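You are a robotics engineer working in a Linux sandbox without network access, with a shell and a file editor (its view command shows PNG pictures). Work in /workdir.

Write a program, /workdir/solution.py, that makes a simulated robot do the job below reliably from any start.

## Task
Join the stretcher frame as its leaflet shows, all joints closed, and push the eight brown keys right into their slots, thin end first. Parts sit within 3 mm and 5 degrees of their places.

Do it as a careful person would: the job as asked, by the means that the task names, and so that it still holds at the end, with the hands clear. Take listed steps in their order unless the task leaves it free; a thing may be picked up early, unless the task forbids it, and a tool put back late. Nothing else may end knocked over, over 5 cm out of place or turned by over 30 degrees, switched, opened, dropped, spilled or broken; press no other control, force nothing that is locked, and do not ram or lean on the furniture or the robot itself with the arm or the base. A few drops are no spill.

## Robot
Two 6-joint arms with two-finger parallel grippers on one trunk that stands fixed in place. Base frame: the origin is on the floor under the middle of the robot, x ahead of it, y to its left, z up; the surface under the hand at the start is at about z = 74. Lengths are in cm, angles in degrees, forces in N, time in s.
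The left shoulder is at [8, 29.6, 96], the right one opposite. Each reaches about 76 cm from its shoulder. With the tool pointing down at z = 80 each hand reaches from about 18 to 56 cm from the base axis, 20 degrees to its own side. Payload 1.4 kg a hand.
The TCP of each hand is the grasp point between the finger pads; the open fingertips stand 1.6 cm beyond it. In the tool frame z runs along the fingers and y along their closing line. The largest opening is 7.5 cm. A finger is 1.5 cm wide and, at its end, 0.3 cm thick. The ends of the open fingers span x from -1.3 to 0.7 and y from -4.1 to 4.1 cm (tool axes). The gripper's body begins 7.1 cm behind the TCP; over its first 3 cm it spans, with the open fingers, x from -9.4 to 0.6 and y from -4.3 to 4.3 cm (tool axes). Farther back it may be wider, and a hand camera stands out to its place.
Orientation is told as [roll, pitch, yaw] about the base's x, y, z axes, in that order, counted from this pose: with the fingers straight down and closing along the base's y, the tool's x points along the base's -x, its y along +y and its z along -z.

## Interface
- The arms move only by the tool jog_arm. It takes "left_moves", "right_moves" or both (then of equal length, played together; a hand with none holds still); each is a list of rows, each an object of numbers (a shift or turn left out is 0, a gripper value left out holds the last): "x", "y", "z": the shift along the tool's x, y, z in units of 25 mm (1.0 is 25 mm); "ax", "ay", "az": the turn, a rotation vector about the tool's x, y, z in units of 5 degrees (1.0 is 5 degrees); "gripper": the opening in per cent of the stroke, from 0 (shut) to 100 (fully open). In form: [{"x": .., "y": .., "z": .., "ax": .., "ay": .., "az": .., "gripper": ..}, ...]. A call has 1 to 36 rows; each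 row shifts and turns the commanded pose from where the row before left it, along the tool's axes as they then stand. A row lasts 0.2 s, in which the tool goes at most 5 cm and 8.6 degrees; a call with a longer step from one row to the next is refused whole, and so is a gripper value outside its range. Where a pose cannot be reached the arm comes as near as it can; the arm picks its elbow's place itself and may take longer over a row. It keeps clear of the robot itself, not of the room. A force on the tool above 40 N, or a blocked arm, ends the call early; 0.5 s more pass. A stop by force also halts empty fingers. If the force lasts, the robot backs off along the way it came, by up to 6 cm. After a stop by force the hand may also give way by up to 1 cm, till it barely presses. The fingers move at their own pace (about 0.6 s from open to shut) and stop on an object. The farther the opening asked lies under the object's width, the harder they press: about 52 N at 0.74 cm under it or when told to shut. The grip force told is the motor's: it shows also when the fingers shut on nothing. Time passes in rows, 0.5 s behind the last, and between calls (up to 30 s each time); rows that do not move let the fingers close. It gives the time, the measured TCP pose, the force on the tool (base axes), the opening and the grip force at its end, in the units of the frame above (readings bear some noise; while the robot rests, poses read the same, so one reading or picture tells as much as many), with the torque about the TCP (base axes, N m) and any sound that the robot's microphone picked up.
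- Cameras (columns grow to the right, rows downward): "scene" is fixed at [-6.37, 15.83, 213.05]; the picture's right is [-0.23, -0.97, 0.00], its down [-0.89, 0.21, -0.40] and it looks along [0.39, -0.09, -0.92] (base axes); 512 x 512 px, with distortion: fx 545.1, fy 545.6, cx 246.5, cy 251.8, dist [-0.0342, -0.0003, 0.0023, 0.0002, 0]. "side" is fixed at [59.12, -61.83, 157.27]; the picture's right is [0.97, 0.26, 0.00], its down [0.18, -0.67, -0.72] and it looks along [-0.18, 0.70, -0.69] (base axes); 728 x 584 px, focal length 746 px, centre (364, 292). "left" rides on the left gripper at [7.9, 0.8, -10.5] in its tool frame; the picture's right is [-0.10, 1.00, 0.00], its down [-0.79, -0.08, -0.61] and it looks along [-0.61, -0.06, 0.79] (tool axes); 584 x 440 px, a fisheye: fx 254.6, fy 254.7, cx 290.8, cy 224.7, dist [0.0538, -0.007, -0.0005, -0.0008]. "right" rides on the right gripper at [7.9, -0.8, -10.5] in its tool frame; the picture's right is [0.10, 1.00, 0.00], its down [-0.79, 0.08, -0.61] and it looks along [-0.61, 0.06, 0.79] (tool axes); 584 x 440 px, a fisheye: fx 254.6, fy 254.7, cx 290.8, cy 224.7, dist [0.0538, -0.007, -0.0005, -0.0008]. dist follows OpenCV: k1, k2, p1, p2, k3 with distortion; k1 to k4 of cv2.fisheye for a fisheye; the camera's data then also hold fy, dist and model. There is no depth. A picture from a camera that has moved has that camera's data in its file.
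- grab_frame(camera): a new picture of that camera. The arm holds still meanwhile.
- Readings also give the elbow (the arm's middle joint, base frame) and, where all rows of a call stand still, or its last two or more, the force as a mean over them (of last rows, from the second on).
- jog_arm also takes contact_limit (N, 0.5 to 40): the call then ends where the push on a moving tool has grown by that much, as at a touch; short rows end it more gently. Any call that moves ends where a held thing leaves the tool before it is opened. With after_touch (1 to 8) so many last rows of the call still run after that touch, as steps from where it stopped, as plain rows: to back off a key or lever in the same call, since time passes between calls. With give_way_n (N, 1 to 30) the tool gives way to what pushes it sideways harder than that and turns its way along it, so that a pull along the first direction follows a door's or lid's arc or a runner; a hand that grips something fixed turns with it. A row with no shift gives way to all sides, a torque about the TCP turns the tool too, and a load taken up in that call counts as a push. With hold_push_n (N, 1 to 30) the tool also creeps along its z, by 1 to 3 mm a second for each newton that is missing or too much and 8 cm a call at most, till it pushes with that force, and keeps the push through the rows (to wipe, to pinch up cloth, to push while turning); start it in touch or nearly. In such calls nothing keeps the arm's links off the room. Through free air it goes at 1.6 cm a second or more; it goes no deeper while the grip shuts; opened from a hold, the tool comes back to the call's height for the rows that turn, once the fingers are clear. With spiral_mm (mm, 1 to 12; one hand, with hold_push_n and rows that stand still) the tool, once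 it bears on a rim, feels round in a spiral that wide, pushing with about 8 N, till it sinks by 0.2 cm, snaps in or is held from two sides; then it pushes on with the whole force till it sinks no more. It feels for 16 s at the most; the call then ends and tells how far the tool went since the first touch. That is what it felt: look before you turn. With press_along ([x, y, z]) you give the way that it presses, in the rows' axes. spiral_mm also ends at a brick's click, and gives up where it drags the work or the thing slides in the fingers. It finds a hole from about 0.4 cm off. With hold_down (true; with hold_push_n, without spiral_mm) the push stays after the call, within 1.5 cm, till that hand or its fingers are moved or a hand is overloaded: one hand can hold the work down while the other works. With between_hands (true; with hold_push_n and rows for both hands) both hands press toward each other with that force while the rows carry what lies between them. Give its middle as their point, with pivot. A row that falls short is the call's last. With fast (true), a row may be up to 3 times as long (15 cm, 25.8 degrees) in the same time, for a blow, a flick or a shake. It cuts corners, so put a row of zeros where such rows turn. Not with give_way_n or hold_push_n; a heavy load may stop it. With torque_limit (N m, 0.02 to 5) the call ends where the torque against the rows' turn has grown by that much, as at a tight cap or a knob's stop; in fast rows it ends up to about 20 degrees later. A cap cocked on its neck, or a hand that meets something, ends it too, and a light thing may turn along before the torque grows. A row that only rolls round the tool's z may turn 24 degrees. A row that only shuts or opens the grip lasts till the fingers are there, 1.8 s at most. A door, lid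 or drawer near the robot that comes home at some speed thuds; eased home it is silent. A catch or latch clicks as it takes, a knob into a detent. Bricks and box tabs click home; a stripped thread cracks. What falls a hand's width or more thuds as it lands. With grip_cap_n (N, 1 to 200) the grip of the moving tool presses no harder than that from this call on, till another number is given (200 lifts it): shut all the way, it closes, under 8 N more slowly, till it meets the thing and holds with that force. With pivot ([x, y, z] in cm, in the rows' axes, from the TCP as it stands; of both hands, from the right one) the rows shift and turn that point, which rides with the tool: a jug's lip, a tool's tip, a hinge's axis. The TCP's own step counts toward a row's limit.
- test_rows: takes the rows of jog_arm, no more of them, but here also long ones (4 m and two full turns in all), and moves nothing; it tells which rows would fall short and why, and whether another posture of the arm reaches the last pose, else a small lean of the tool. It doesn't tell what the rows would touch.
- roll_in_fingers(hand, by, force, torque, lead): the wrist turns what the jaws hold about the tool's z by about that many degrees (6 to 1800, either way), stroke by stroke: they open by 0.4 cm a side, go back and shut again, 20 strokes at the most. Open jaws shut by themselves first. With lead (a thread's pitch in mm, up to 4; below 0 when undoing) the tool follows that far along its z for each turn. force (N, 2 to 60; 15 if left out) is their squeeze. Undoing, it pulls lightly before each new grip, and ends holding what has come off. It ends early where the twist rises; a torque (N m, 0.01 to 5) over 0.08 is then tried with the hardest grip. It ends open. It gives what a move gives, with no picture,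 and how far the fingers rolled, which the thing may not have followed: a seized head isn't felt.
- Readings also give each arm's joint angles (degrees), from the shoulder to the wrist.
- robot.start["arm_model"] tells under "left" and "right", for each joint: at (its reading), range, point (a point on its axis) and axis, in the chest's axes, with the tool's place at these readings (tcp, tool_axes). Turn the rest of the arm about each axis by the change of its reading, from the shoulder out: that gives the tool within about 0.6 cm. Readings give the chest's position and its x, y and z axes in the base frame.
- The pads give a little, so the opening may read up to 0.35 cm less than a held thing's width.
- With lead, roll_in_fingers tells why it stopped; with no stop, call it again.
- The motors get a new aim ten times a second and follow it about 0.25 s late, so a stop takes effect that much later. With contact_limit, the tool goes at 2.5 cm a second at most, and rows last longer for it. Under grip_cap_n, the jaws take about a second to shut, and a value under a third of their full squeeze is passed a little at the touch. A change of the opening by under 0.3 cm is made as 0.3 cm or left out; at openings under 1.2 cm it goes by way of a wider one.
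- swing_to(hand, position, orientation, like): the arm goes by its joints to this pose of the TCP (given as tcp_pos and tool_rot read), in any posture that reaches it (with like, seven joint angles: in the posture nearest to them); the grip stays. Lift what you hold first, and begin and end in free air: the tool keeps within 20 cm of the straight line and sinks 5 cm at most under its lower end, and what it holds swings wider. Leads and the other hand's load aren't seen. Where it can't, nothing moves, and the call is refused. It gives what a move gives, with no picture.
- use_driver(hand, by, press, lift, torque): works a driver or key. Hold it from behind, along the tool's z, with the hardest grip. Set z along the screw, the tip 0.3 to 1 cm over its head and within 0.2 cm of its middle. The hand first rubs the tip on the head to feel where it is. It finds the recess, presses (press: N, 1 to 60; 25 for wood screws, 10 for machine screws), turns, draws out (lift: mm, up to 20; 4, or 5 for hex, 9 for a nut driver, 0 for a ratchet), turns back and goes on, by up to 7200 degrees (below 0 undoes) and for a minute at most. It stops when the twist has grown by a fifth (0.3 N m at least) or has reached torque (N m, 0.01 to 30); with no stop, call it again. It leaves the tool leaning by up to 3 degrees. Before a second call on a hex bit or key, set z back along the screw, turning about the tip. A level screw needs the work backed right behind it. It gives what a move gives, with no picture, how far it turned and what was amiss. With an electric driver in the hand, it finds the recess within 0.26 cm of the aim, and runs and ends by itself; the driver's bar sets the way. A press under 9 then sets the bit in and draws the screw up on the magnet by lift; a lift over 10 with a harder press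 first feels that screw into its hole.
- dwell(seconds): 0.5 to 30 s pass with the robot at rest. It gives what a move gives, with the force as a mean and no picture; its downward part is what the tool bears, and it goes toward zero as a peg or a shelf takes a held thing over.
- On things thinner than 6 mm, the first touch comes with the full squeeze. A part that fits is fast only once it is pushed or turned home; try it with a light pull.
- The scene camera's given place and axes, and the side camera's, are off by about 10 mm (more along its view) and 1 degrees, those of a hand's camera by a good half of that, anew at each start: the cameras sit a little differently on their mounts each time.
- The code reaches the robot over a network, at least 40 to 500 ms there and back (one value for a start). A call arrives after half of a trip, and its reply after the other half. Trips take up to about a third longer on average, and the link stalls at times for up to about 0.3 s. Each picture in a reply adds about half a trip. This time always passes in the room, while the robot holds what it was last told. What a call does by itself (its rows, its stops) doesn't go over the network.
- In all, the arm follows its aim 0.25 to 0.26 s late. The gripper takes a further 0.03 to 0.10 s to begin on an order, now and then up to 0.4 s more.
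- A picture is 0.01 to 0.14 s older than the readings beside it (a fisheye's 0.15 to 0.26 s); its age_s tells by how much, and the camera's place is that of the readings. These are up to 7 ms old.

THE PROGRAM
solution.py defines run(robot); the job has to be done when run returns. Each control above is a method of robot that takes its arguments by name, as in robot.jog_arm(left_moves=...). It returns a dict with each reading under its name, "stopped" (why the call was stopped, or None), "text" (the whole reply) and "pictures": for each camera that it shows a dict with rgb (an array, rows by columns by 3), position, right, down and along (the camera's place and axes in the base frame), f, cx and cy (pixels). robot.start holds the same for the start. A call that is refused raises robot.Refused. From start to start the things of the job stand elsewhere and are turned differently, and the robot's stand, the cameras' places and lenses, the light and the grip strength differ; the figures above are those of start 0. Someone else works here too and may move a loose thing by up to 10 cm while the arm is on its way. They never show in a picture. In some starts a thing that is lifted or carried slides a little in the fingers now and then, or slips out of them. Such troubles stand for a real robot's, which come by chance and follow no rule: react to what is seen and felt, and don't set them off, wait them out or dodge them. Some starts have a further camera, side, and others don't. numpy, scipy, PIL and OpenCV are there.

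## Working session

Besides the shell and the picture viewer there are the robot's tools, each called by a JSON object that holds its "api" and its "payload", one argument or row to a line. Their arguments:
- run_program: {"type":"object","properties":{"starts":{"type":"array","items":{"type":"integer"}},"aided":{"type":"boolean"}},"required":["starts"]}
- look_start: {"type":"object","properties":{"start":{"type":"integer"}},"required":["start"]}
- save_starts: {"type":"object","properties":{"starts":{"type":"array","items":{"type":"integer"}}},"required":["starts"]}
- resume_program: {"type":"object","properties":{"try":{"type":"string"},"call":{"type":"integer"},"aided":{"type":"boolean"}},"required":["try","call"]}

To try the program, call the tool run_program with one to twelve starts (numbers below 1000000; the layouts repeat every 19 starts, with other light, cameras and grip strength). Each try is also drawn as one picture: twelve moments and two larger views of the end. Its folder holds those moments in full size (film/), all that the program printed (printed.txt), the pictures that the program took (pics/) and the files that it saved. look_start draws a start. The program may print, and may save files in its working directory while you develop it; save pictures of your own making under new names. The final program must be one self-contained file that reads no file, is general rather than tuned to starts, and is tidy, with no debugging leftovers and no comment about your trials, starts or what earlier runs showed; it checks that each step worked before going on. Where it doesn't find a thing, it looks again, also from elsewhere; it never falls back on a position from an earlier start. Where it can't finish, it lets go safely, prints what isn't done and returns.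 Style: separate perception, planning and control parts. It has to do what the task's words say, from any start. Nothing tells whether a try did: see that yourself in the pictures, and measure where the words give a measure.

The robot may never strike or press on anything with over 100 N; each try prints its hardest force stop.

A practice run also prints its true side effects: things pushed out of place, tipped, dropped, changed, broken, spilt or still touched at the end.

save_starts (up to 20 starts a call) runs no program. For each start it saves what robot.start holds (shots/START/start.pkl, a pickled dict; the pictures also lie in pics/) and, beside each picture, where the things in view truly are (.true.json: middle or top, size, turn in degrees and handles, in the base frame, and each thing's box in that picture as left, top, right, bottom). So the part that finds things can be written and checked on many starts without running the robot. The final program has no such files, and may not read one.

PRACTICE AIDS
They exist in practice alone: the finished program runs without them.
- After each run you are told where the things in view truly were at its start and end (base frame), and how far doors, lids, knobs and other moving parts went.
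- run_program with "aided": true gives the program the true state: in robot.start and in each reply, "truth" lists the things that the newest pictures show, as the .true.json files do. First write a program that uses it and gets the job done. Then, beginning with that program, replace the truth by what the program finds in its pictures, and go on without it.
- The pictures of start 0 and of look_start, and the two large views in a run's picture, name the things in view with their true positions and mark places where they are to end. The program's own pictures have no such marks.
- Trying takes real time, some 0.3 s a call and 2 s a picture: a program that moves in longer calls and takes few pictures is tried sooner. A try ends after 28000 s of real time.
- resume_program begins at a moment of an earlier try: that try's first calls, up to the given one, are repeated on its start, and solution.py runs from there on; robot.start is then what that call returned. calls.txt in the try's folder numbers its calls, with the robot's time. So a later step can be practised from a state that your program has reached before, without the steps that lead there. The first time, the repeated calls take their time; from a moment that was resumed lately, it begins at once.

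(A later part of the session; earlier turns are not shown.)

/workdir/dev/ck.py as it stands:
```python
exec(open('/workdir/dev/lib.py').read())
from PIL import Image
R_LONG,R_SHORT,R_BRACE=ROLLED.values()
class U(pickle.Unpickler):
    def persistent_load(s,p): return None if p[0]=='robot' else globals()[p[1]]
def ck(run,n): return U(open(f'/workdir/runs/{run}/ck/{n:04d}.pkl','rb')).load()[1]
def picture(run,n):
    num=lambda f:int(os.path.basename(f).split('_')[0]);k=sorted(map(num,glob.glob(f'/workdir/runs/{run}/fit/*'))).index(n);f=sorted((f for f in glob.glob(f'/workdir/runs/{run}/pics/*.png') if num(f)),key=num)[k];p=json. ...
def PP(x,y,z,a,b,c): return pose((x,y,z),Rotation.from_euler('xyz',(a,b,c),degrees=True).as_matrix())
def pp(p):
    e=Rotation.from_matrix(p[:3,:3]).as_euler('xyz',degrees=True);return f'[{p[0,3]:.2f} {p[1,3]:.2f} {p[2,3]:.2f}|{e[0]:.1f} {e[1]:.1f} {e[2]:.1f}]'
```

```bash
cd /workdir && cat src/80_job.py && cat src/45_eyes.py && cat /tmp/a.py
```

```text
# ======================================================================================
# The job
# ======================================================================================

MOST_STEPS = 160
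SURE_FACING = 1.5


class Job:
    """Does, step by step, the first thing on the leaflet that is not yet seen to be done."""

    def __init__(self, robot):
        self.eyes = Eyes(robot)
        self.world, self.planner = self.eyes.world, Planner(self.eyes)
        self.skills = Skills(robot, self.planner)
        self.tries = Counter()
        self.tip_sides = {}         # to which side each bar that has rolled over is to be tipped
        self.frame = None           # known once the stamped bar lies at the site
        self.checked = False        # nothing was touched since the last look over the whole frame
        self.keying = False         # the frame was seen to be closed, so the keys are next

    def may_try(self, limit, *what):
        self.tries[what] += 1
        return self.tries[what] <= limit

    def run(self):
        try:
            for _ in range(MOST_STEPS):
                try:
                    self.skills.recover(self.frame)
                    steps = (self.find_parts, self.get_acquainted, self.right_bars, self.join, self.key_up, self.close_up)
                    if not any(step() for step in steps):
                        break
                except Setback as setback:
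                    self.note(setback)
        except GiveUp as reason:
            print("Stopped:", reason)
        self.finish()

    def note(self, setback):
        self.planner.shunned += self.skills.aimed
        if not self.may_try(40, "setback"):
            raise GiveUp(setback)

    def find_parts(self):
        """Looks for a lost part: where it last was, from the fixed camera, and then all over the bench."""
        for thing in self.world.all:
            if thing.lost and self.may_try(16, "find", thing):
                turn = self.tries["find", thing]
                near = thing if thing.pose is not None else self.world.rack
                if turn % 4 == 2 or self.eyes.terrain is None:
                    self.skills.survey()
                elif turn in (1, 3, 7) and near.pose is not None:
                    self.skills.view(apply(level(near.pose, TABLE_Z), lattice((-8, 0, 8), (-8, 0, 8), [0])), height=88.0)
                else:
                    areas = lattice((38, 58), (-25, -5, 15, 35, 50), [TABLE_Z])
                    self.skills.view(areas[7 * turn % len(areas)] + lattice((-8, 0, 8), (-8, 0, 8), [0]), height=90.0)
                for other in self.world.things:
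                    del self.tries["find", other]
                return True
            if thing.lost and thing.shape is not KEY:
                raise GiveUp("a part can't be found")
        return False

    def get_acquainted(self):
        """Looks closely at the parts with both hands, which also shows the arms' errors; then chooses the site."""
        world, eyes = self.world, self.eyes
        if self.planner.site is not None:
            return False
        for name, things in (("right", world.keys), ("left", world.longs + world.pieces)):
            if self.may_try(3, "first looks", name):
                points = np.array([thing.pose[:3, 3] for thing in things if not thing.lost] or [world.rack.pose[:3, 3]])
                self.skills.view(points, names=[name], height=92.0 - 2 * self.tries["first looks", name])
                return True
        for thing in world.longs + world.pieces:
            known = eyes.stamp_known() if thing.shape is LONG else eyes.brace_known()
            if not known and self.may_try(2, "kind", thing):
                self.skills.view(apply(thing.pose, footprint(thing.shape) * (1, 1, -1)))
                return True
            if self.see_holes(thing, "first"):
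                return True
        self.skills.survey()
        self.planner.choose_site()
        return True

    def see_holes(self, bar, occasion):
        """Looks at the face in which a bar's holes are believed to be, unless they were seen."""
        if bar.shape is BRACE or bar.facing >= SURE_FACING or not self.may_try(3, "holes", bar, occasion):
            return False
        holes = bar.shape.holes[np.abs(bar.shape.holes[:, 0]) < CORNER_AT - 1]
        self.skills.view(apply(bar.pose, holes), bar.pose[:3, 1], height=84.0)
        return True

    def right_bars(self):
        """Tips a bar that has rolled onto its side back, to the side from which it came."""
        for bar in self.world.longs + self.world.pieces:
            if bar.shape is bar.shape.kind:
                self.tip_sides.pop(bar, None)
            elif not self.may_try(16, "tip", bar):
                raise GiveUp("a bar lies on its side")
            elif bar not in self.tip_sides:
                view = self.skills.view(apply(bar.pose, footprint(bar.shape) * (0.7, 1, -1)))
                self.tip_sides[bar] = 1 if holes_on_top(view, bar) else -1
                return True
            else:
                side = self.tip_sides[bar]
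                way, zones = self.planner.tipping_for(bar, side)
                for blocker in self.planner.lying_in(zones, bar):
                    return self.bring(blocker, clear=zones)
                return self.bring(bar, [way], finish=functools.partial(self.skills.tip_over, side=side))
        return False

    def join(self):
        """The stamped bar, the short bars, the brace and the other long bar, in this order."""
        planner, frame = self.planner, Frame(self.world)
        stamped, closing = frame.stamped, frame.closing
        frame.keep_solid()
        off = difference(stamped.pose, planner.site)
        begun = any(map(frame.entered, frame.pieces)) and self.frame
        placed = begun or (norm(off[:2]) < (2.0 if self.frame else 0.4) and abs(off[5]) < (6 if self.frame else 1.5))
        self.frame, planner.joined = (frame, frame.bars()) if placed else (None, [])
        planner.joined += [key for key in frame.keys if key.host]
        if not begun and closing in planner.lying_in(planner.lanes() + zones_at(LONG, planner.site)):
            return self.bring(closing, [[planner.waiting_place()]])
        if not placed:
            return self.bring(stamped, [[planner.site]])
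        if not frame.entered(closing):
            if self.see_holes(stamped, "laid"):
                return True
            for piece in frame.pieces:
                if not frame.lined_up(piece, STAGING_GAP + 1.0):
                    return self.bring(piece, [[frame.place_of(piece, STAGING_GAP)]])
                if not frame.entered(piece):
                    return self.see_holes(piece, "laid") or self.slide(piece)
            if not self.checked:
                return self.look_over()
            piece = frame.astray()
            if piece and self.may_try(3, "straighten", piece, self.tries["slide", closing]):
                return self.slide(piece)
            if not frame.lined_up(closing, planner.wait - FRAME_DEPTH + 4):
                return self.bring(closing, [[planner.waiting_place()], [frame.place_of(closing, STAGING_GAP + 0.5)]])
            return self.see_holes(closing, "laid") or self.slide(closing)
        if not self.keying:
            self.keying = not self.close_up()
            return True
        amiss = frame.openness() > 0.8 or abs(planner.drift(frame)) > 3
        return amiss and self.may_try(8, "press again") and self.press()

    def look_over(self):
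        """Looks over the frame, one end after the other."""
        self.skills.jolt(self.frame)
        for side in (1, -1):
            self.skills.view(apply(self.frame.stamped.pose, lattice(side * np.array([13.2, 18.4]), (1.6, 15.2), [1])))
        self.checked = True
        return True

    def close_up(self):
        """Presses the frame shut if a joint is seen to be open."""
        if not self.checked:
            return self.look_over()
        allowed = 0.18 + 0.02 * self.tries["press", self.keying]
        return self.frame.openness() > allowed and self.may_try(5, "press", self.keying) and self.press()

    def press(self):
        self.checked = False
        bar, grasp, farther = self.planner.press_for(self.frame)
        if grasp.blockers:
            return self.bring(grasp.blockers[0], clear=zones_at(LONG, bar.pose, 1.0))
        self.skills.press(self.frame, bar, grasp, farther)
        return True

    def slide(self, bar):
        frame = self.frame
        if not self.may_try(20, "slide", bar):
            raise GiveUp("a joint does not close")
        self.checked = False
        way = np.array([frame.place_of(bar, gap) for gap in np.linspace(0, frame.misfit(bar).gap, 4)])
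        ends = [Zone(where, bar.shape.core[:2] + 0.2) for where in way]
        grasp = self.planner.hold_for([bar.pose, way[0]], holds_for(bar.shape)[0], bar)
        blockers = grasp.blockers + self.planner.lying_in(ends, bar, *frame.pieces, frame.closing)
        if blockers:
            return self.bring(blockers[0], clear=zones_at(bar.shape, way[0]) + zones_at(bar.shape, bar.pose, 1.0))
        self.skills.slide(frame, bar, grasp)
        return True

    def key_up(self):
        """The keys of the long bars, then those of the short bars."""
        frame, planner = self.frame, self.planner
        for number, (slot, depth) in enumerate(zip(frame.slots, frame.depths())):
            key = frame.key_in(slot)
            spare = [key for key in frame.keys if not key.lost and not key.host]
            if depth > KEY_HOME - 0.15 or not (key or spare) or not self.may_try(10, "slot", number):
                continue
            self.checked = False
            if depth > KEY_HELD:
                grasp = planner.hold_for([slot.key_at(KEY_HOME)], squeezes_for(slot.corner), slot.bar, *frame.keys)
                self.skills.squeeze(frame, slot, key, grasp)
            elif key:
                grasp = planner.hold_for([key.pose, slot.key_at(KEY_ENTRY, True)], holds_for(KEY)[0], *frame.keys)
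                self.skills.enter(self.skills.take(key, grasp.name, grasp.hold), frame, slot)
            else:
                key = min(spare, key=lambda k: norm(k.pose[:2, 3] - slot.key_at(0)[:2, 3]) + 20 * k.pose[2, 3]
                          + 30 * self.tries["take", k])
                self.bring(key, [[slot.key_at(KEY_READY, True), slot.key_at(KEY_ENTRY, True)]],
                           finish=lambda arm, _: self.skills.enter(arm, frame, slot))
            return True
        return False

    def bring(self, thing, goals=(), clear=(), finish=None):
        """One step toward getting a part to a goal or, without goals, out of the zones to keep clear.

        At the goal it is laid down, unless finish tells what to do there.
        """
        planner, skills = self.planner, self.skills
        if len(clear) > 12:
            raise GiveUp("the parts block each other")
        if len(goals) and not finish:
            zones = zones_at(thing.shape, goals[0][0])
            for blocker in planner.lying_in(zones, thing):
                return self.bring(blocker, clear=zones)
        route = Route(planner, thing, goals, clear)
        if not np.isfinite(route.onward).any():
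            raise Setback("no hand reaches the place for a part")
        most_skew = max(23 - 7 * self.tries["take", thing], 8)
        plan = route.grasp(most_skew)
        if not plan and thing.shape is KEY:
            self.tries["take", thing] += 1
            if self.tries["take", thing] % 2:
                skills.view(thing.pose[None, :3, 3])
            else:
                skills.drag(thing, *planner.drag_for(thing))
            return True
        plan = plan or planner.pull_for(thing, most_skew)
        if plan.blockers:
            around = [Zone(thing.pose, thing.shape.half[:2] + (2, 5))]
            return self.bring(plan.blockers[0], clear=[*clear, *around])
        if isinstance(plan, Pull):
            skills.pull(thing, plan)
            return True
        self.tries["take", thing] += 1
        arm = skills.take(thing, plan.name, plan.hold)
        skills.lift(arm)
        del self.tries["take", thing]
        where, path, is_goal = route.destination(plan.name, thing.shape is not KEY or not plan.hold.skew)
        skills.carry(arm, path)
        (finish if is_goal and finish else skills.lay)(arm, where)
        return True

    def finish(self):
        """Leaves the hands empty and clear, and tells what is not done."""
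        for _ in range(3):
            try:
                self.skills.recover(self.frame)
                self.skills.park(*HANDS)
                break
            except Setback:
                continue
        frame = self.frame
        if not frame or not all(map(frame.entered, frame.homes)):
            print("Not done: the frame is not joined, and the keys are not in.")
            return
        missing = (frame.depths() < KEY_HOME - 0.3).sum()
        if frame.openness() > 0.3:
            print("Not done: a joint is not closed.")
        if missing:
            print(f"Not done: {missing} of the keys are not right in.")


def run(robot):
    Job(robot).run()
# ======================================================================================
# Perception: the bench's free area, and keeping every part in sight
# ======================================================================================

CELL = 0.25
MAP_X, MAP_Y = np.arange(5, 100, CELL), np.arange(-70, 80, CELL)
SURE_HEIGHT, TALLEST = 79.5, 93.0       # an unknown thing is taken to reach the first, and may reach the second
KEY_HEIGHTS = KEY_THICK / 2 + np.array([TABLE_Z + RACK_TOP, TABLE_Z, BAR_TOP, TABLE_Z + RACK_PLATE])


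def cells_of(points):
    """Index of the map's cells under points."""
    return tuple(np.clip(((points[..., k] - axis[0]) / CELL + 0.5).astype(np.int32), 0, len(axis) - 1)
                 for k, axis in enumerate((MAP_X, MAP_Y)))


class Terrain:
    """Where the bench is bare, and how high the things that aren't the job's may reach, from a scene picture."""

    def __init__(self, view, things):
        bare = (view.colours.bench > 0.5) | (cv2.dilate(silhouette(view, things), disc(3)) > 0)
        bare = cv2.morphologyEx(bare.astype(np.uint8), cv2.MORPH_CLOSE, disc(3))
        bare = cv2.morphologyEx(bare, cv2.MORPH_OPEN, disc(3)) * view.usable
        self.top = np.full((len(MAP_X), len(MAP_Y)), TALLEST, np.float32)
        for z in (90, 87, 84, 82, SURE_HEIGHT, TABLE_Z):
            self.top[overhead(view, bare, MAP_X, MAP_Y, z) > 0.5] = z
        green = overhead(view, view.colours.bench, MAP_X, MAP_Y, TABLE_Z) > 0.5
        green = cv2.morphologyEx(green.astype(np.uint8), cv2.MORPH_OPEN, disc(2))
        columns = green.sum(0) * CELL > 15
        ys, starts = MAP_Y[columns], MAP_X[green.argmax(0)[columns]]
        lines = lattice(np.arange(10, 45, 0.2), np.linspace(-0.06, 0.06, 25))
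        votes = np.exp(-((lines[:, :1] + lines[:, 1:] * ys - starts) / 0.3) ** 2).sum(1)
        front, slope = lines[votes.argmax()]
        inward = MAP_X[:, None] - front - slope * MAP_Y
        self.bench = (self.top == TABLE_Z) & (inward > 0) & (MAP_Y > ys.min()) & (MAP_Y < ys.max())
        self.top[inward < 1.5] = TABLE_Z


class Eyes:
    """Takes pictures, keeps the world up to date with them and finds parts that are not where they were."""

    def __init__(self, robot):
        self.robot, self.world = robot, World(robot.start)
        self.terrain = None

    def look(self, camera):
        world = self.world
        view = world.view_of(camera, self.robot.grab_frame(camera=camera)["pictures"][camera])
        misfits = world.observe(view, world.things)
        found = [thing for thing in misfits if self.follow(view, thing)]
        found += self.find_lost(view)
        if found:
            world.observe(view, found, wary=False)
        self.tell_apart(view)
        return view

    def survey(self):
        """Looks at the whole bench from the fixed camera."""
        view = self.look("scene")
        if self.terrain is None or not any(thing.lost for thing in self.world.all):
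            self.terrain = Terrain(view, self.world.things)

    def follow(self, view, thing):
        """Tries for a thing that doesn't fit its place whether it lies close by; it is lost if it is plainly gone."""
        if thing.holder:
            return self.follow_load(view, thing)
        if thing.shown < 15 or not (view.hand or absent(view, thing)):
            return False
        shapes = [thing.shape.kind, ROLLED[thing.shape.kind]] if thing.tumbled else [thing.shape]
        body = best_fit(view, shapes, thing.pose, [body for body in view.bodies if body is not thing])
        if view.hand and body.share > 0.7 and body.matched >= 15:
            self.world.unsettle(thing)
            if not thing.host:
                thing.shape, thing.pose = body.shape, body.pose
            return True
        if thing.shape is not RACK and absent(view, thing) and self.may_be_gone(thing):
            self.world.lose(thing)
            self.world.update(view)
        return False

    @staticmethod
    def may_be_gone(thing):
        """Whether a thing can leave its place by itself; a key that is home can't."""
        return not thing.host or abs(thing.grip[1, 3]) > BAR_WIDTH / 2 + 0.4

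    def follow_load(self, view, thing):
        """Finds a part that has slid or tipped in the fingers."""
        tool, others = thing.holder.tool, [body for body in view.bodies if body is not thing]
        tip = 15 if thing.shape is KEY else 5
        slips = lattice([0], [0], (0, 0.5) if thing.shape is KEY else (0, 0.7, 1.4, 2.1), [0], (0, tip, -tip), [0])
        bodies = [snapped(view, thing.shape, tool @ nudged(pose(), slip) @ thing.grip, others,
                          (0.8, 0.03, 0.4, 0.3, tip / 2, 0.3)) for slip in slips]
        body = max(bodies, key=lambda body: body.merit + 0.2 * (body is bodies[0]))
        if body.share > 0.7:
            thing.grip = inverse(tool) @ body.pose
            self.world.carry()
        self.world.unsettle(thing)
        return True

    def find_lost(self, view):
        """Searches a picture for the lost things: near their last place, or all over the bench."""
        found = []
        for group in ([self.world.rack], self.world.longs, self.world.pieces, self.world.keys):
            lost = [thing for thing in group if thing.lost]
            if not lost:
                continue
            if group is self.world.keys and not self.world.rack.lost and all(key.pose is None for key in lost):
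                centre, radius = self.world.rack.pose[:3, 3], 12
            elif view.hand:
                centre, radius = apply(view.pose, (0, 0, view.pose[2, 3] - TABLE_Z)), 22
            else:
                centre, radius = np.array([52.0, 8.0]), 50
            for body in sorted(self.sightings(view, lost, centre, radius), key=lambda b: -b.merit):
                if lost and self.may_lie(body.shape, body.pose):
                    thing = min(lost, key=lambda t: 0 if t.pose is None else norm(t.pose[:2, 3] - body.pose[:2, 3]))
                    self.adopt(view, thing, body)
                    found.append(thing)
                    lost.remove(thing)
        return found

    def sightings(self, view, lost, centre, radius):
        """Yields the bodies like the lost things that a picture shows beside those that are accounted for."""
        shape = lost[0].shape.kind
        shapes = [SHORT, BRACE] if shape in (SHORT, BRACE) else [shape]
        shapes += [ROLLED[thing.shape.kind] for thing in lost if thing.tumbled]
        for height in KEY_HEIGHTS if shape is KEY else [rest_height(shape)]:
            for rough in itertools.islice(search(view, shapes[0], height, view.bodies, centre, radius), 14):
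                if not self.may_lie(shape, rough):
                    continue
                body = max((best_fit(view, shapes, rough @ flat(0, 0, 0, end), view.bodies)
                            for end in ((0, 180) if shape is KEY else (0,))), key=lambda body: body.merit)
                if body.merit > (0.5 if view.hand else 0.25 if shape is RACK else 0.4) and body.matched >= 8:
                    yield body

    def stray(self, view, key):
        """The rough pose of a brown patch near a lost key's last place: the key, if it leans or stands on its edge."""
        step, height = 0.1, TABLE_Z + 0.9
        xs, ys = key.pose[:2, 3, None] + np.arange(-10, 10, step)
        cells = lattice(xs, ys, [height])
        known = silhouette(view, [body for body in view.bodies if body.shape.material[0] != WOOD])
        brown = view.colours.key * (cv2.dilate(known, disc(3)) == 0) * view.usable
        brown = (overhead(view, brown, xs, ys, height) > 0.5) & self.terrain.bench[cells_of(cells)].reshape(len(xs), -1)
        count, labels = cv2.connectedComponents(cv2.morphologyEx(brown.astype(np.uint8), cv2.MORPH_OPEN, disc(1)))
        patch = max((cells[labels.ravel() == k] for k in range(1, count)), key=len, default=())
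        if not 1.3 < len(patch) * step ** 2 < 18:
            return None
        axis = np.linalg.eigh(np.cov(patch[:, :2].T))[1][:, 1]
        return flat(*patch.mean(0), np.degrees(np.arctan2(axis[1], axis[0])))

    def may_lie(self, shape, where):
        """Whether there is room for a thing at this pose and, for a key, something for it to lie on."""
        spine = apply(where, lattice(np.linspace(-0.7, 0.7, 9) * shape.half[0], [0], [0]))
        support = TABLE_Z
        for other in self.world.things:
            local = np.abs(apply(inverse(other.pose), spine))
            over = (local[:, :2] < other.shape.half[:2]).all(1) & (other.holder is None)
            if over.any() and (shape is not KEY or other.shape is KEY):
                return False
            if over[4]:
                on_rail = abs(local[4, 1] - RAIL_AT) < RAIL_WIDTH / 2
                support = TABLE_Z + (RACK_TOP if on_rail else RACK_PLATE) if other.shape is RACK else BAR_TOP
        if shape is not KEY:
            return True
        ring = cells_of(apply(where, lattice((-2.5, 0, 2.5), (-2, 2), [0])))
        if support == TABLE_Z and (self.terrain is None or self.terrain.bench[ring].mean() < 0.8):
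            return False
        return abs(where[2, 3] - KEY_THICK / 2 - support) < 0.1

    def adopt(self, view, thing, body):
        """Takes a body that was found in a picture for a lost thing."""
        where = body.pose
        if thing.pose is not None and thing.shape is not KEY and where[:3, 0] @ thing.pose[:3, 0] < 0:
            where = where @ flat(0, 0, 0, 180)
        rough = 3.0 if thing.pose is None else 1.5
        fallen = thing.shape is KEY and thing.pose is not None and where[2, 3] > TABLE_Z + KEY_THICK
        askew = (0.3, 4, 4) if fallen else (0.003, 0.02, 0.02)
        if thing.pose is None:
            thing.shape = body.shape
        elif thing.tumbled:
            thing.shape = thing.shape.kind if body.shape is body.shape.kind else ROLLED[thing.shape.kind]
            where = level(where, rest_height(thing.shape))
        self.world.put(thing, where, (rough, rough, *askew, 6))
        thing.facing = min(thing.facing, 1.0)
        self.world.update(view)

    def tell_apart(self, view):
        """Gathers evidence on which bar is stamped, which piece is the brace and where the holes face."""
        world = self.world
        seen = [thing for thing in view.seen if not (thing.holder or thing.lost or thing.tumbled)]
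        for bar in set(seen) & set(world.longs):
            bar.stamp = max(bar.stamp, stamp_cue(view, bar))
        if not self.brace_known() and all(piece.shape is piece.shape.kind for piece in world.pieces):
            for piece in set(seen) & set(world.pieces):
                others = [body for body in view.bodies if body is not piece]
                brace, short = (snapped(view, shape, piece.pose, others) for shape in (BRACE, SHORT))
                piece.narrow += (brace.merit - short.merit) * min(short.shown / 100, 1)
            for piece in world.pieces:
                shape = BRACE if piece is max(world.pieces, key=lambda p: p.narrow) else SHORT
                if shape is not piece.shape and not piece.lost:
                    world.loosen([piece], (0.3, 0.3, 0, 0, 0, 1))
                piece.shape = shape
        for bar in seen:
            if view.hand and bar.shape in (LONG, SHORT):
                bar.facing = min(bar.facing + hole_cue(view, bar), 8.0)
                if bar.facing < 0 and not any(key.host is bar for key in world.keys):
                    bar.pose, bar.facing = bar.pose @ flat(0, 0, 0, 180), -bar.facing

    def brace_known(self):
        second, first = sorted(piece.narrow for piece in self.world.pieces)[1:]
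        return first - second > 0.8

    def stamp_known(self):
        other, stamped = sorted(bar.stamp for bar in self.world.longs)
        return stamped > 0.025 and stamped > 2 * other


exec(open('/workdir/dev/ck.py').read())
import os
ims=[]
for run,ns in (('032_start3',(1049,1051,1055,1064,1135,1137,1141,864,868,878,1018)),('031_start13',(1435,1437,1441,1447,1451,1453))):
  for n in ns:
    if not os.path.exists(f'/workdir/runs/{run}/ck/{n:04d}.pkl'): continue
    J=ck(run,n);p,cam=picture(run,n)
    v=J.world.view_of(cam,p)
    for k in J.world.keys:
        if k.lost:
            s=J.eyes.stray(v,k);print(run,n,pp(k.pose),'->',None if s is None else pp(s))
    im=p['rgb'].copy();im[v.colours.key>.5]=(255,0,0);cv2.putText(im,str(n),(5,20),0,.7,(255,255,0),2);ims.append(im[:400,60:520])
while len(ims)%4: ims.append(ims[0]*0)
Image.fromarray(np.vstack([np.hstack(ims[i:i+4]) for i in range(0,len(ims),4)])).resize((1380,int(len(ims)/4*300))).save('/workdir/pics/m.png')
```

```bash
cd /workdir && ls; cat dev/harness.py | head -150; python3 dev/ks.py 032 | cut -c1-200 | head -60
```

```text
build.sh
dev
lay.py
pics
recs
runs
shots
solution.py
src
src_old
start0
# ---------------- development harness (not part of the final program) ----------------
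import pickle,time,json,io,os,sys,traceback
np.set_printoptions(precision=2,suppress=True,linewidth=200)
LOG=open('log.txt','w',buffering=1)
def say(*a): print(*a,file=LOG)
def pp(p):
    e=Rotation.from_matrix(p[:3,:3]).as_euler('xyz',degrees=True);return f'[{p[0,3]:.2f} {p[1,3]:.2f} {p[2,3]:.2f}|{e[0]:.1f} {e[1]:.1f} {e[2]:.1f}]'
class Spy:
    def __init__(s,robot): s.robot=robot;s.n=0;s.start=robot.start;s.Refused=robot.Refused;s.last=robot.start;s.truth=None
    def __getattr__(s,name):
        f=getattr(s.robot,name)
        def g(**k):
            s.n+=1;r=f(**k);s.truth=r.get('truth') or s.truth
            if name=='jog_arm':
                s.last=r;h='left' if 'left_moves' in k else 'right'
                extra=[l for l in r['text'].split('\n') if l and not l.startswith(('left_','right_','chest','clock','left joints','right joints','stops so far','truth'))]
                say(f"      #{s.n} {h[0]} n={len(k[h+'_moves'])} t={r['clock']} p={r[h+'_tcp_pos']} r={r[h+'_tool_rot']} F={r[h+'_ft_force']} w={r[h+'_grip_width']} g={r[h+'_grip_force']}",'EVENT '+str(extra) if extra else '')
            return r
        return g
R_LONG,R_SHORT,R_BRACE=ROLLED.values()
SHAPES=dict(LONG=LONG,SHORT=SHORT,BRACE=BRACE,KEY=KEY,RACK=RACK,R_LONG=R_LONG,R_SHORT=R_SHORT,R_BRACE=R_BRACE)
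class _P(pickle.Pickler):
    def persistent_id(s,o):
        if isinstance(o,Spy): return ('robot',)
        if isinstance(o,Shape):
            for k,v in SHAPES.items():
                if v is o: return ('g',k)
        if isinstance(o,type) and globals().get(o.__name__) is o and o.__module__==World.__module__: return ('g',o.__name__)
class _U(pickle.Unpickler):
    def persistent_load(s,p): return s.robot if p[0]=='robot' else globals()[p[1]]
JOB=None;SPY=None
def nm(t):
    W=JOB.world
    return {LONG:'S' if t is max(W.longs,key=lambda b:b.stamp) else 'L',SHORT:'s',BRACE:'b',KEY:'k',RACK:'r'}[t.shape.kind]+str(W.all.index(t))+('R' if t.shape is not t.shape.kind else '')
def show(a):
    if isinstance(a,Thing): return nm(a)+(pp(a.pose) if a.pose is not None else '')
    if isinstance(a,Arm): return a.name
    if isinstance(a,Hold): z=a.tool[:3,2];return f'hold(at{a.tool[0,3]+1.6*z[0]:.1f} flip{int(a.tool[0,0]>0)} p{np.degrees(np.arcsin(z[0])):.0f} sk{a.skew})'
    if isinstance(a,(Grasp,Pull)): return a.name+' '+show(a.hold)+f' c{a.cost:.1f}'
    if isinstance(a,Slot): return f'slot({nm(a.bar)},{a.at})'
    if isinstance(a,np.ndarray): return pp(a) if a.shape==(4,4) else str(a.mean(0)) if a.ndim==2 else str(a)
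    if isinstance(a,(str,float,int)): return str(a)
    return ''
def truth_of(t):
    names={LONG:'stretcher bar',SHORT:'short',BRACE:'brace',KEY:'canvas key',RACK:'key rest'}
    c=[x for x in SPY.truth or [] if names[t.shape.kind] in x['name'] and (t.shape.kind is not LONG or 'short' not in x['name'])]
    if not c: return ''
    x=min(c,key=lambda x:norm(x['centre']-t.pose[:3,3]));return f" T{x['centre']} {x['yaw']}"
def dump(view,name):
    im=cv2.resize(view.rgb.astype(np.uint8)[...,::-1],None,fx=2,fy=2,interpolation=cv2.INTER_CUBIC)
    o=getattr(view,'outline',None)
    if o is not None and hasattr(o,'target'):
        for p,k in zip(o.target-o.error[:,None]*o.normals,o.good):
            cv2.circle(im,tuple(np.rint(((p+.5)*2-.5)*16).astype(int).tolist()),14,(255,0,0) if k else (0,0,255),-1,cv2.LINE_AA,4)
    os.makedirs('fit',exist_ok=True);cv2.imwrite(f'fit/{name}.jpg',im,[1,80])
def trace_calls(cls,names,indent):
    for name in names:
        def make(name,f):
            def g(self,*a,**k):
                say(indent+name,*filter(None,map(show,a)));return f(self,*a,**k)
            return g
        setattr(cls,name,make(name,getattr(cls,name)))
trace_calls(Skills,'survey view take lay pull slide line_up ease straighten glide enter advance aim squeeze put_down press square_up drag tip_over'.split(),'  ')
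trace_calls(Job,['bring','close_up'],' ')
_look=Eyes.look
def look(self,camera):
    t=time.process_time();v=_look(self,camera);W=self.world;dump(v,f'{SPY.n:03d}_{camera}')
    out=f'    look {SPY.n} {camera} {time.process_time()-t:.1f}s '+' '.join(f'{nm(t)}:{t.matched}/{t.shown}'+('' if t in v.seen else '!') for t in W.things if t.shown>5 and (t.shape is not KEY or t.holder or t.share<.6))
    out+=''.join(' LOST '+nm(t) for t in W.all if t.lost)
    F=JOB.frame
    for t in W.things:
        if t.holder:
            out+=f'\n      held {nm(t)} {pp(t.pose)} grip {pp(t.grip)}{truth_of(t)}'
            if F and t in F.homes and F.lined_up(t,7): out+=f' misfit {np.array(F.misfit(t))} off {F.off_line(t):.2f} S {pp(F.stamped.pose)}'
            if F and t.shape is LONG and F.entered(F.closing): out+=f' RACK {F.racking():.2f} gap {F.widest_gap():.2f}'
            if F and t.shape is KEY:
                s=min(F.slots,key=lambda s:norm(s.tip_of(t)))
                if norm(s.tip_of(t))<4: out+=f' tip {s.tip_of(t)} open {F.openness():.2f}'
    say(out);return v
Eyes.look=look
_note=Job.note
def note(self,e):
    say('SETBACK',SPY.n,e,[f.name for f in traceback.extract_tb(e.__traceback__)][1:]);_note(self,e)
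Job.note=note
def status():
    F=JOB.frame
    if not F: return ' '.join(f'{nm(t)}({t.pose[0,3]:.1f},{t.pose[1,3]:.1f},{yaw_of(t.pose):.0f})f{t.facing:.1f}' for t in JOB.world.longs+JOB.world.pieces if not t.lost)
    return ' '.join(f'{nm(b)}{np.array(F.misfit(b))}' for b in F.homes if F.lined_up(b,7))+' keys '+' '.join(f'{s.tip_of(F.key_in(s))[0]:.2f}' for s in F.slots if F.key_in(s))
_find=Job.find_parts
def find_parts(self):
    say(f'STEP {SPY.n} t={SPY.last["clock"]}',status());os.makedirs('ck',exist_ok=True)
    with open(f'ck/{SPY.n:04d}.pkl','wb') as f: _P(f).dump((SPY.n,self))
    if globals().get('STOP_AT') and SPY.n>STOP_AT: raise GiveUp('dev stop')
    return _find(self)
Job.find_parts=find_parts
def verdict(tr):
    g=lambda w:[np.array(x['centre'][:2]) for x in tr if w(x['name'])]
    try:
        S,=g(lambda n:'stamped' in n);L,=g(lambda n:n.startswith('long'));a,b=g(lambda n:'short' in n);u=unit(a-b)
        return f'gap {norm(L-S)-16.8:.2f} rack {(L-S)@u:.2f}'
    except Exception as e: return repr(e)
def run(robot):
    global JOB,SPY
    SPY=Spy(robot);t=time.time()
    try:
        if globals().get('RESUME'):
            u=_U(open(RESUME,'rb'));u.robot=SPY;SPY.n,JOB=u.load()
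        else: JOB=Job(SPY)
        JOB.run();say('END',SPY.n,status(),f'{time.time()-t:.0f}s cpu {time.process_time():.0f}')
        tr=robot.grab_frame(camera="scene").get("truth")
        if tr: say("TRUE",verdict(tr))
    except Exception:
        say('CRASH',traceback.format_exc());print('CRASH')
('flip0', 'long', '') fail/ok [3, 21]
('flip0', 'short', '-3.2') fail/ok [2, 1]
('flip0', 'short', '3.2') fail/ok [1, 5]
('flip1', 'long', '') fail/ok [1, 24]
('flip1', 'short', '-3.2') fail/ok [4, 18]
('flip1', 'short', '3.2') fail/ok [4, 17]
032_start0 left flip1 p0 s 3.2 1 -- [-0.34 -0.03 -0.08] [-0.05 -0.03 -0.12] roll/pitch 0.2 0.5
032_start0 left flip1 p0 s 3.2 2 -- [-0.4  -0.01 -0.14] [-0.04 -0.2  -0.23] roll/pitch 0.1 0.9
032_start0 left flip1 p0 s 3.2 3 -- [-0.37  0.28  0.5 ] [-0.02 -0.18  0.17] roll/pitch -0.2 -0.1
032_start0 left flip1 p0 s 3.2 4 -- [-0.26 -0.1   0.11] [-0.12 -0.34 -0.05] roll/pitch 0.0 0.7
032_start11 left flip0 p7 S -13.2 1 -- [-0.47  0.18 -0.17] [ 0.05 -0.23  0.46] roll/pitch 0.0 -0.6
032_start11 left flip0 p7 S -13.2 2 OK [-0.18 -0.16 -0.11] [ 0.63 -0.15 -0.  ] roll/pitch 0.2 -2.7
032_start11 left flip1 p0 s 3.2 1 -- [-0.39  0.08 -0.01] [-0.15 -0.3  -0.23] roll/pitch -0.3 1.6
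032_start11 left flip1 p0 s 3.2 2 OK [-0.41 -0.16 -0.33] [ 0.56 -0.01 -0.12] roll/pitch 0.0 0.8
032_start11 left flip1 p0 s -3.2 1 -- [-0.19  0.09  0.03] [-0.15  0.01 -0.02] roll/pitch -0.5 0.7
032_start11 left flip1 p0 s -3.2 2 OK [-0.26  0.22 -0.22] [ 0.61  0.09 -0.17] roll/pitch -0.2 0.0
032_start13 right flip0 p7 S -13.2 1 -- [-0.22 -0.01  0.02] [0.06 0.01 0.32] roll/pitch -0.2 -1.1
032_start13 right flip0 p7 S -13.2 2 OK [-0.12  0.07 -0.02] [ 0.66 -0.12  0.04] roll/pitch -0.2 -1.0
032_start13 right flip1 p7 s -3.2 1 -- [-0.46 -0.01  0.07] [-0.06  0.04 -0.11] roll/pitch 0.1 0.6
032_start13 right flip1 p7 s -3.2 2 OK [-0.34  0.04 -0.26] [ 0.67 -0.03 -0.22] roll/pitch -0.6 -1.4
032_start13 right flip1 p7 s -3.2 3 -- [-0.31 -0.18  0.21] [-0.15 -0.06  0.21] roll/pitch -0.2 -0.0
032_start13 right flip1 p7 s -3.2 4 OK [-0.41  0.16 -0.02] [ 0.46  0.02 -0.1 ] roll/pitch -0.5 0.2
032_start16 right flip1 p0 L 13.2 1 -- [-0.14  0.05 -0.07] [ 0.1  -0.04 -0.07] roll/pitch 0.0 1.3
032_start16 right flip1 p0 L 13.2 2 -- [-0.23 -0.   -0.33] [ 0.09  0.   -0.16] roll/pitch 0.1 2.8
032_start16 right flip1 p0 L 13.2 3 -- [-0.2   0.18  0.19] [0.17 0.22 0.44] roll/pitch 0.1 1.5
032_start2 right flip0 p7 S -13.2 1 -- [-0.3  -0.09 -0.04] [0.14 0.12 0.33] roll/pitch 0.1 -1.9
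032_start2 right flip0 p7 S -13.2 2 OK [-0.44 -0.1  -0.34] [ 0.62  0.01 -0.08] roll/pitch 0.3 -1.4
032_start3 right flip1 p-7 s 3.2 1 -- [ 0.02 -0.3  -0.3 ] [-0.07  0.2   0.02] roll/pitch 0.4 1.8
032_start3 right flip1 p-7 s 3.2 2 -- [-0.3  -0.28 -0.24] [-0.19 -0.03 -0.47] roll/pitch 0.3 3.3
032_start3 right flip1 p-7 s 3.2 3 OK [-0.2  -0.09  0.03] [0.49 0.18 0.35] roll/pitch -0.1 2.5
032_start3 left flip0 p0 s 3.2 1 -- [-0.38 -0.16 -0.1 ] [ 0.1 -0.   0.5] roll/pitch -0.6 -2.0
032_start3 left flip0 p0 s 3.2 2 OK [-0.34 -0.23 -0.27] [ 0.26 -0.14  0.18] roll/pitch -1.3 -8.7
032_start3 left flip0 p0 s 3.2 3 OK [-0.46 -0.04  0.35] [0.62 0.27 0.51] roll/pitch -1.2 -10.0
032_start3 left flip0 p7 s -3.2 1 -- [-0.33  0.18 -0.1 ] [-3.24 -0.15 -0.28] roll/pitch -0.1 3.4
032_start3 left flip0 p7 s -3.2 1 -- [-0.39 -0.04 -0.06] [-0.14  0.18 -0.34] roll/pitch 1.9 3.8
032_start3 left flip0 p7 s -3.2 2 OK [-0.27  0.14 -0.19] [ 0.78 -0.04 -0.25] roll/pitch 1.6 3.1
032_start5 left flip1 p0 s -3.2 1 -- [-0.37  0.08 -0.14] [-0.02  0.04 -0.1 ] roll/pitch -0.0 -0.3
032_start5 left flip1 p0 s -3.2 2 OK [-0.3   0.2  -0.21] [ 0.63  0.08 -0.14] roll/pitch 0.1 0.3
032_start9 left flip1 p0 s 3.2 1 -- [-0.35 -0.17  0.08] [-0.01  0.06 -0.28] roll/pitch 0.2 0.4
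032_start9 left flip1 p0 s 3.2 2 -- [-0.47 -0.23 -0.28] [-0.   -0.07 -0.34] roll/pitch 0.6 1.2
032_start9 left flip1 p0 s 3.2 3 -- [-0.44  0.05  0.19] [ 0.   -0.01  0.23] roll/pitch 0.6 1.4
032_start9 left flip1 p0 s 3.2 4 -- [-0.45 -0.36 -0.05] [ 0.04 -0.1  -0.16] roll/pitch 0.6 1.3
032_start9 left flip1 p0 s -3.2 1 -- [-0.22 -0.06  0.12] [-0.06  0.03 -0.06] roll/pitch -0.6 0.2
032_start9 left flip1 p0 s -3.2 2 -- [-0.45  0.1  -0.18] [-0.07  0.16 -0.41] roll/pitch -0.7 0.8
032_start9 left flip1 p0 s -3.2 3 -- [-0.3   0.05  0.21] [-0.08 -0.08  0.25] roll/pitch -1.0 1.6
032_start9 left flip1 p0 s -3.2 4 -- [-0.35  0.32 -0.04] [-0.09  0.3  -0.09] roll/pitch -0.9 3.2
```

```bash
cd /workdir && cat src/65_frame.py; grep -n -i -B1 -A3 "key" NOTES* | cut -c1-420 | head -70
```

```text
ENTERED = TENON_LENGTH - 0.3        # a joint that is open less than this has its tenon in its mortise

Misfit = namedtuple("Misfit", "aside gap turn")


class Frame:
    """How far the frame is joined, judged from the believed poses."""

    def __init__(self, world):
        self.world, self.keys = world, world.keys
        self.closing, self.stamped = sorted(world.longs, key=lambda bar: bar.stamp)
        *shorts, brace = sorted(world.pieces, key=lambda piece: piece.shape.kind is BRACE)
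        self.homes = {}
        for bars, choices in ((shorts, itertools.permutations(SHORT_HOMES)), ([brace], zip(BRACE_HOMES))):
            self.homes.update(zip(bars, min(choices, key=lambda homes: sum(map(self.distance, bars, homes)))))
        self.pieces = list(self.homes)
        self.homes[self.closing] = CLOSING_HOME
        self.slots = slots_of([self.stamped, self.closing], sorted(shorts, key=lambda bar: self.homes[bar][0, 3]))

    def distance(self, bar, home):
        step = difference(bar.pose, self.stamped.pose @ home)
        return np.sqrt(norm(step[:2]) + 0.15 * abs(step[5]))

    def place_of(self, bar, gap):
        """A bar's pose this far from home."""
        return level(self.stamped.pose, BAR_Z) @ shifted(self.homes[bar], (0, gap, 0))

    def misfit(self, bar):
        return Misfit(*difference(inverse(self.stamped.pose) @ bar.pose, self.homes[bar])[[0, 1, 5]])

    def lined_up(self, bar, most_gap):
        aside, gap, turn = self.misfit(bar)
        return abs(aside) < 1.5 and -0.6 < gap < most_gap and abs(turn) < 8

    def gap_at(self, piece):
        """How far the joints at a piece's two ends are open together."""
        _, gap, turn = self.misfit(self.closing)
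        return gap + np.radians(turn) * self.homes[piece][0, 3]

    def entered(self, bar):
        """Whether the tenons of all joints that this bar closes are in their mortises."""
        if bar is not self.closing:
            return self.lined_up(bar, ENTERED)
        return self.lined_up(bar, 2 * ENTERED) and all(
            self.entered(piece) and self.gap_at(piece) - self.misfit(piece).gap < ENTERED for piece in self.pieces)

    def tenons(self, piece):
        """How far a piece's tenons lie aside of their mortises: at the stamped bar and at the closing bar."""
        aside, _, turn = self.misfit(piece)
        swing = np.radians(turn) * (SHORT_HALF + TENON_LENGTH)
        return aside + swing, aside - swing

    def astray(self):
        """The piece, if any, whose free tenon the closing bar would miss."""
        far = {piece: self.tenons(piece)[1] for piece in self.pieces}
        worst = max(far, key=lambda piece: abs(far[piece] - np.median([0, *far.values()])))
        if max(far.values()) - min(far.values()) > 0.22 or abs(far[worst]) > 0.45:
            return worst
        return next((piece for piece in self.pieces if self.misfit(piece).gap > 0.7), None)

    def keep_solid(self):
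        """Parts can't lie in each other: moves the believed pieces to between the long bars."""
        for piece in filter(self.entered, self.pieces):
            room = self.gap_at(piece) if self.entered(self.closing) else np.inf
            now = self.misfit(piece).gap
            if not piece.holder:
                self.world.shift([piece], (np.clip(now, 0, max(room, 0)) - now) * self.stamped.pose[:3, 1])

    def mouth(self, bar):
        """The pose from which a bar is slid in: just before the joints that it closes, and in line with them."""
        if bar is not self.closing:
            return self.place_of(bar, TENON_LENGTH + 0.35)
        far = [self.tenons(piece)[1] for piece in self.pieces]
        gap = TENON_LENGTH + 0.35 + max(self.misfit(piece).gap for piece in self.pieces)
        return shifted(self.place_of(bar, gap), (min(far) + max(far)) / 2 * self.stamped.pose[:3, 0])

    def off_line(self, bar):
        """How far a bar's side of the joints that it closes is off their line."""
        if bar is not self.closing:
            return self.tenons(bar)[0]
        return (bar.pose - self.mouth(bar))[:3, 3] @ self.stamped.pose[:3, 0]

    def widest_gap(self):
        return max(map(self.gap_at, self.pieces))

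    def racking(self):
        """How far the closing bar lies aside of its place, judged by how the pieces lean."""
        weights = [self.world.deviation(piece)[5] ** -2 for piece in self.pieces]
        return -np.radians(np.average([self.misfit(piece).turn for piece in self.pieces], weights=weights)) * FRAME_DEPTH

    def openness(self):
        """How far the joined frame is from being shut and square."""
        return max(self.widest_gap(), abs(self.misfit(self.closing).aside))

    def link_pieces(self):
        """The pieces follow the long bars: lays the believed ones between the mortises."""
        aside = self.misfit(self.closing).aside
        for piece in self.pieces:
            home = shifted(self.homes[piece], (aside / 2, np.clip(self.misfit(piece).gap, 0, max(self.gap_at(piece), 0)), 0))
            piece.pose = level(self.stamped.pose, BAR_Z) @ home @ flat(0, 0, 0, -np.degrees(aside / FRAME_DEPTH))
        self.world.carry()

    def key_in(self, slot):
        return next((key for key in self.keys if key.host is slot.bar and abs(slot.tip_of(key)[1]) < 2), None)

    def depths(self):
        """How deep each slot's key is in it."""
        return np.array([slot.tip_of(key)[0] if key else 0 for slot, key in zip(self.slots, map(self.key_in, self.slots))])

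    def bars(self):
        """The bars that are in the frame."""
        return [self.stamped] + list(filter(self.entered, self.homes))


3-- shots/0..18 = saved starts (dev/../lay.py prints layouts). Program cwd = run folder; print little (tool echoes stdout), log to file.
4:- Leaflet: 1 stamped(long) bar, 2 two short bars, 3 brace, 4 other long bar, 5 four keys into long bars, 6 four keys into short bars.
5:- Geometry measured: see src/20_shapes.py. Short bars have slots on one side only. Keys on rack, thin end toward -y.
6-- Reach tool down: 49 cm from (6,+-30) (53 with yaw +-90 rel.), +6 cm per 15 deg tilt. yaw range = azimuth +-118.
7-- Arm error = joint offsets + gravity + base + tool + backlash, linear: LOO 0.5 mm/0.1 deg. Camera mount off by <=1.2cm: calibrate from fingers.
8-- Finger: camera side edge straight (x=+0.7), back edge slants 42 deg. Command pose persists between calls, resets on shortfall.
--
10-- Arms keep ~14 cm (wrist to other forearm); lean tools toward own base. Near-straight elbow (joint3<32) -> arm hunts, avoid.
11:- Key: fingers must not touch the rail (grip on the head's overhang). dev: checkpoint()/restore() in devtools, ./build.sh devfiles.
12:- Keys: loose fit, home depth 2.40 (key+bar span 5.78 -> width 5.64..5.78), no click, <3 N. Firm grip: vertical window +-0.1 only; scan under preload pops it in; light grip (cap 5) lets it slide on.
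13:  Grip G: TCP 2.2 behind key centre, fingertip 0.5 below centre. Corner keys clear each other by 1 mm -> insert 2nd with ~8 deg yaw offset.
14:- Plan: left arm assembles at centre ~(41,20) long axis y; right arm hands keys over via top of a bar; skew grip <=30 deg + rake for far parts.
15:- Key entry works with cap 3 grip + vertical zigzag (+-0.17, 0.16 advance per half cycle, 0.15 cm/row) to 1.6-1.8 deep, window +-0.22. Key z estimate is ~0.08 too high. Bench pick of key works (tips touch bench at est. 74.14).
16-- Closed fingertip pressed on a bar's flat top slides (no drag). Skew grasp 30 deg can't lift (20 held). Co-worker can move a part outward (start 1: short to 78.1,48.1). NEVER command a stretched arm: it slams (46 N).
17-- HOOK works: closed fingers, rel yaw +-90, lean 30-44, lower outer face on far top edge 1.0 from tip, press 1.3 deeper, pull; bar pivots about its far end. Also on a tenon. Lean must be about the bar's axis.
```

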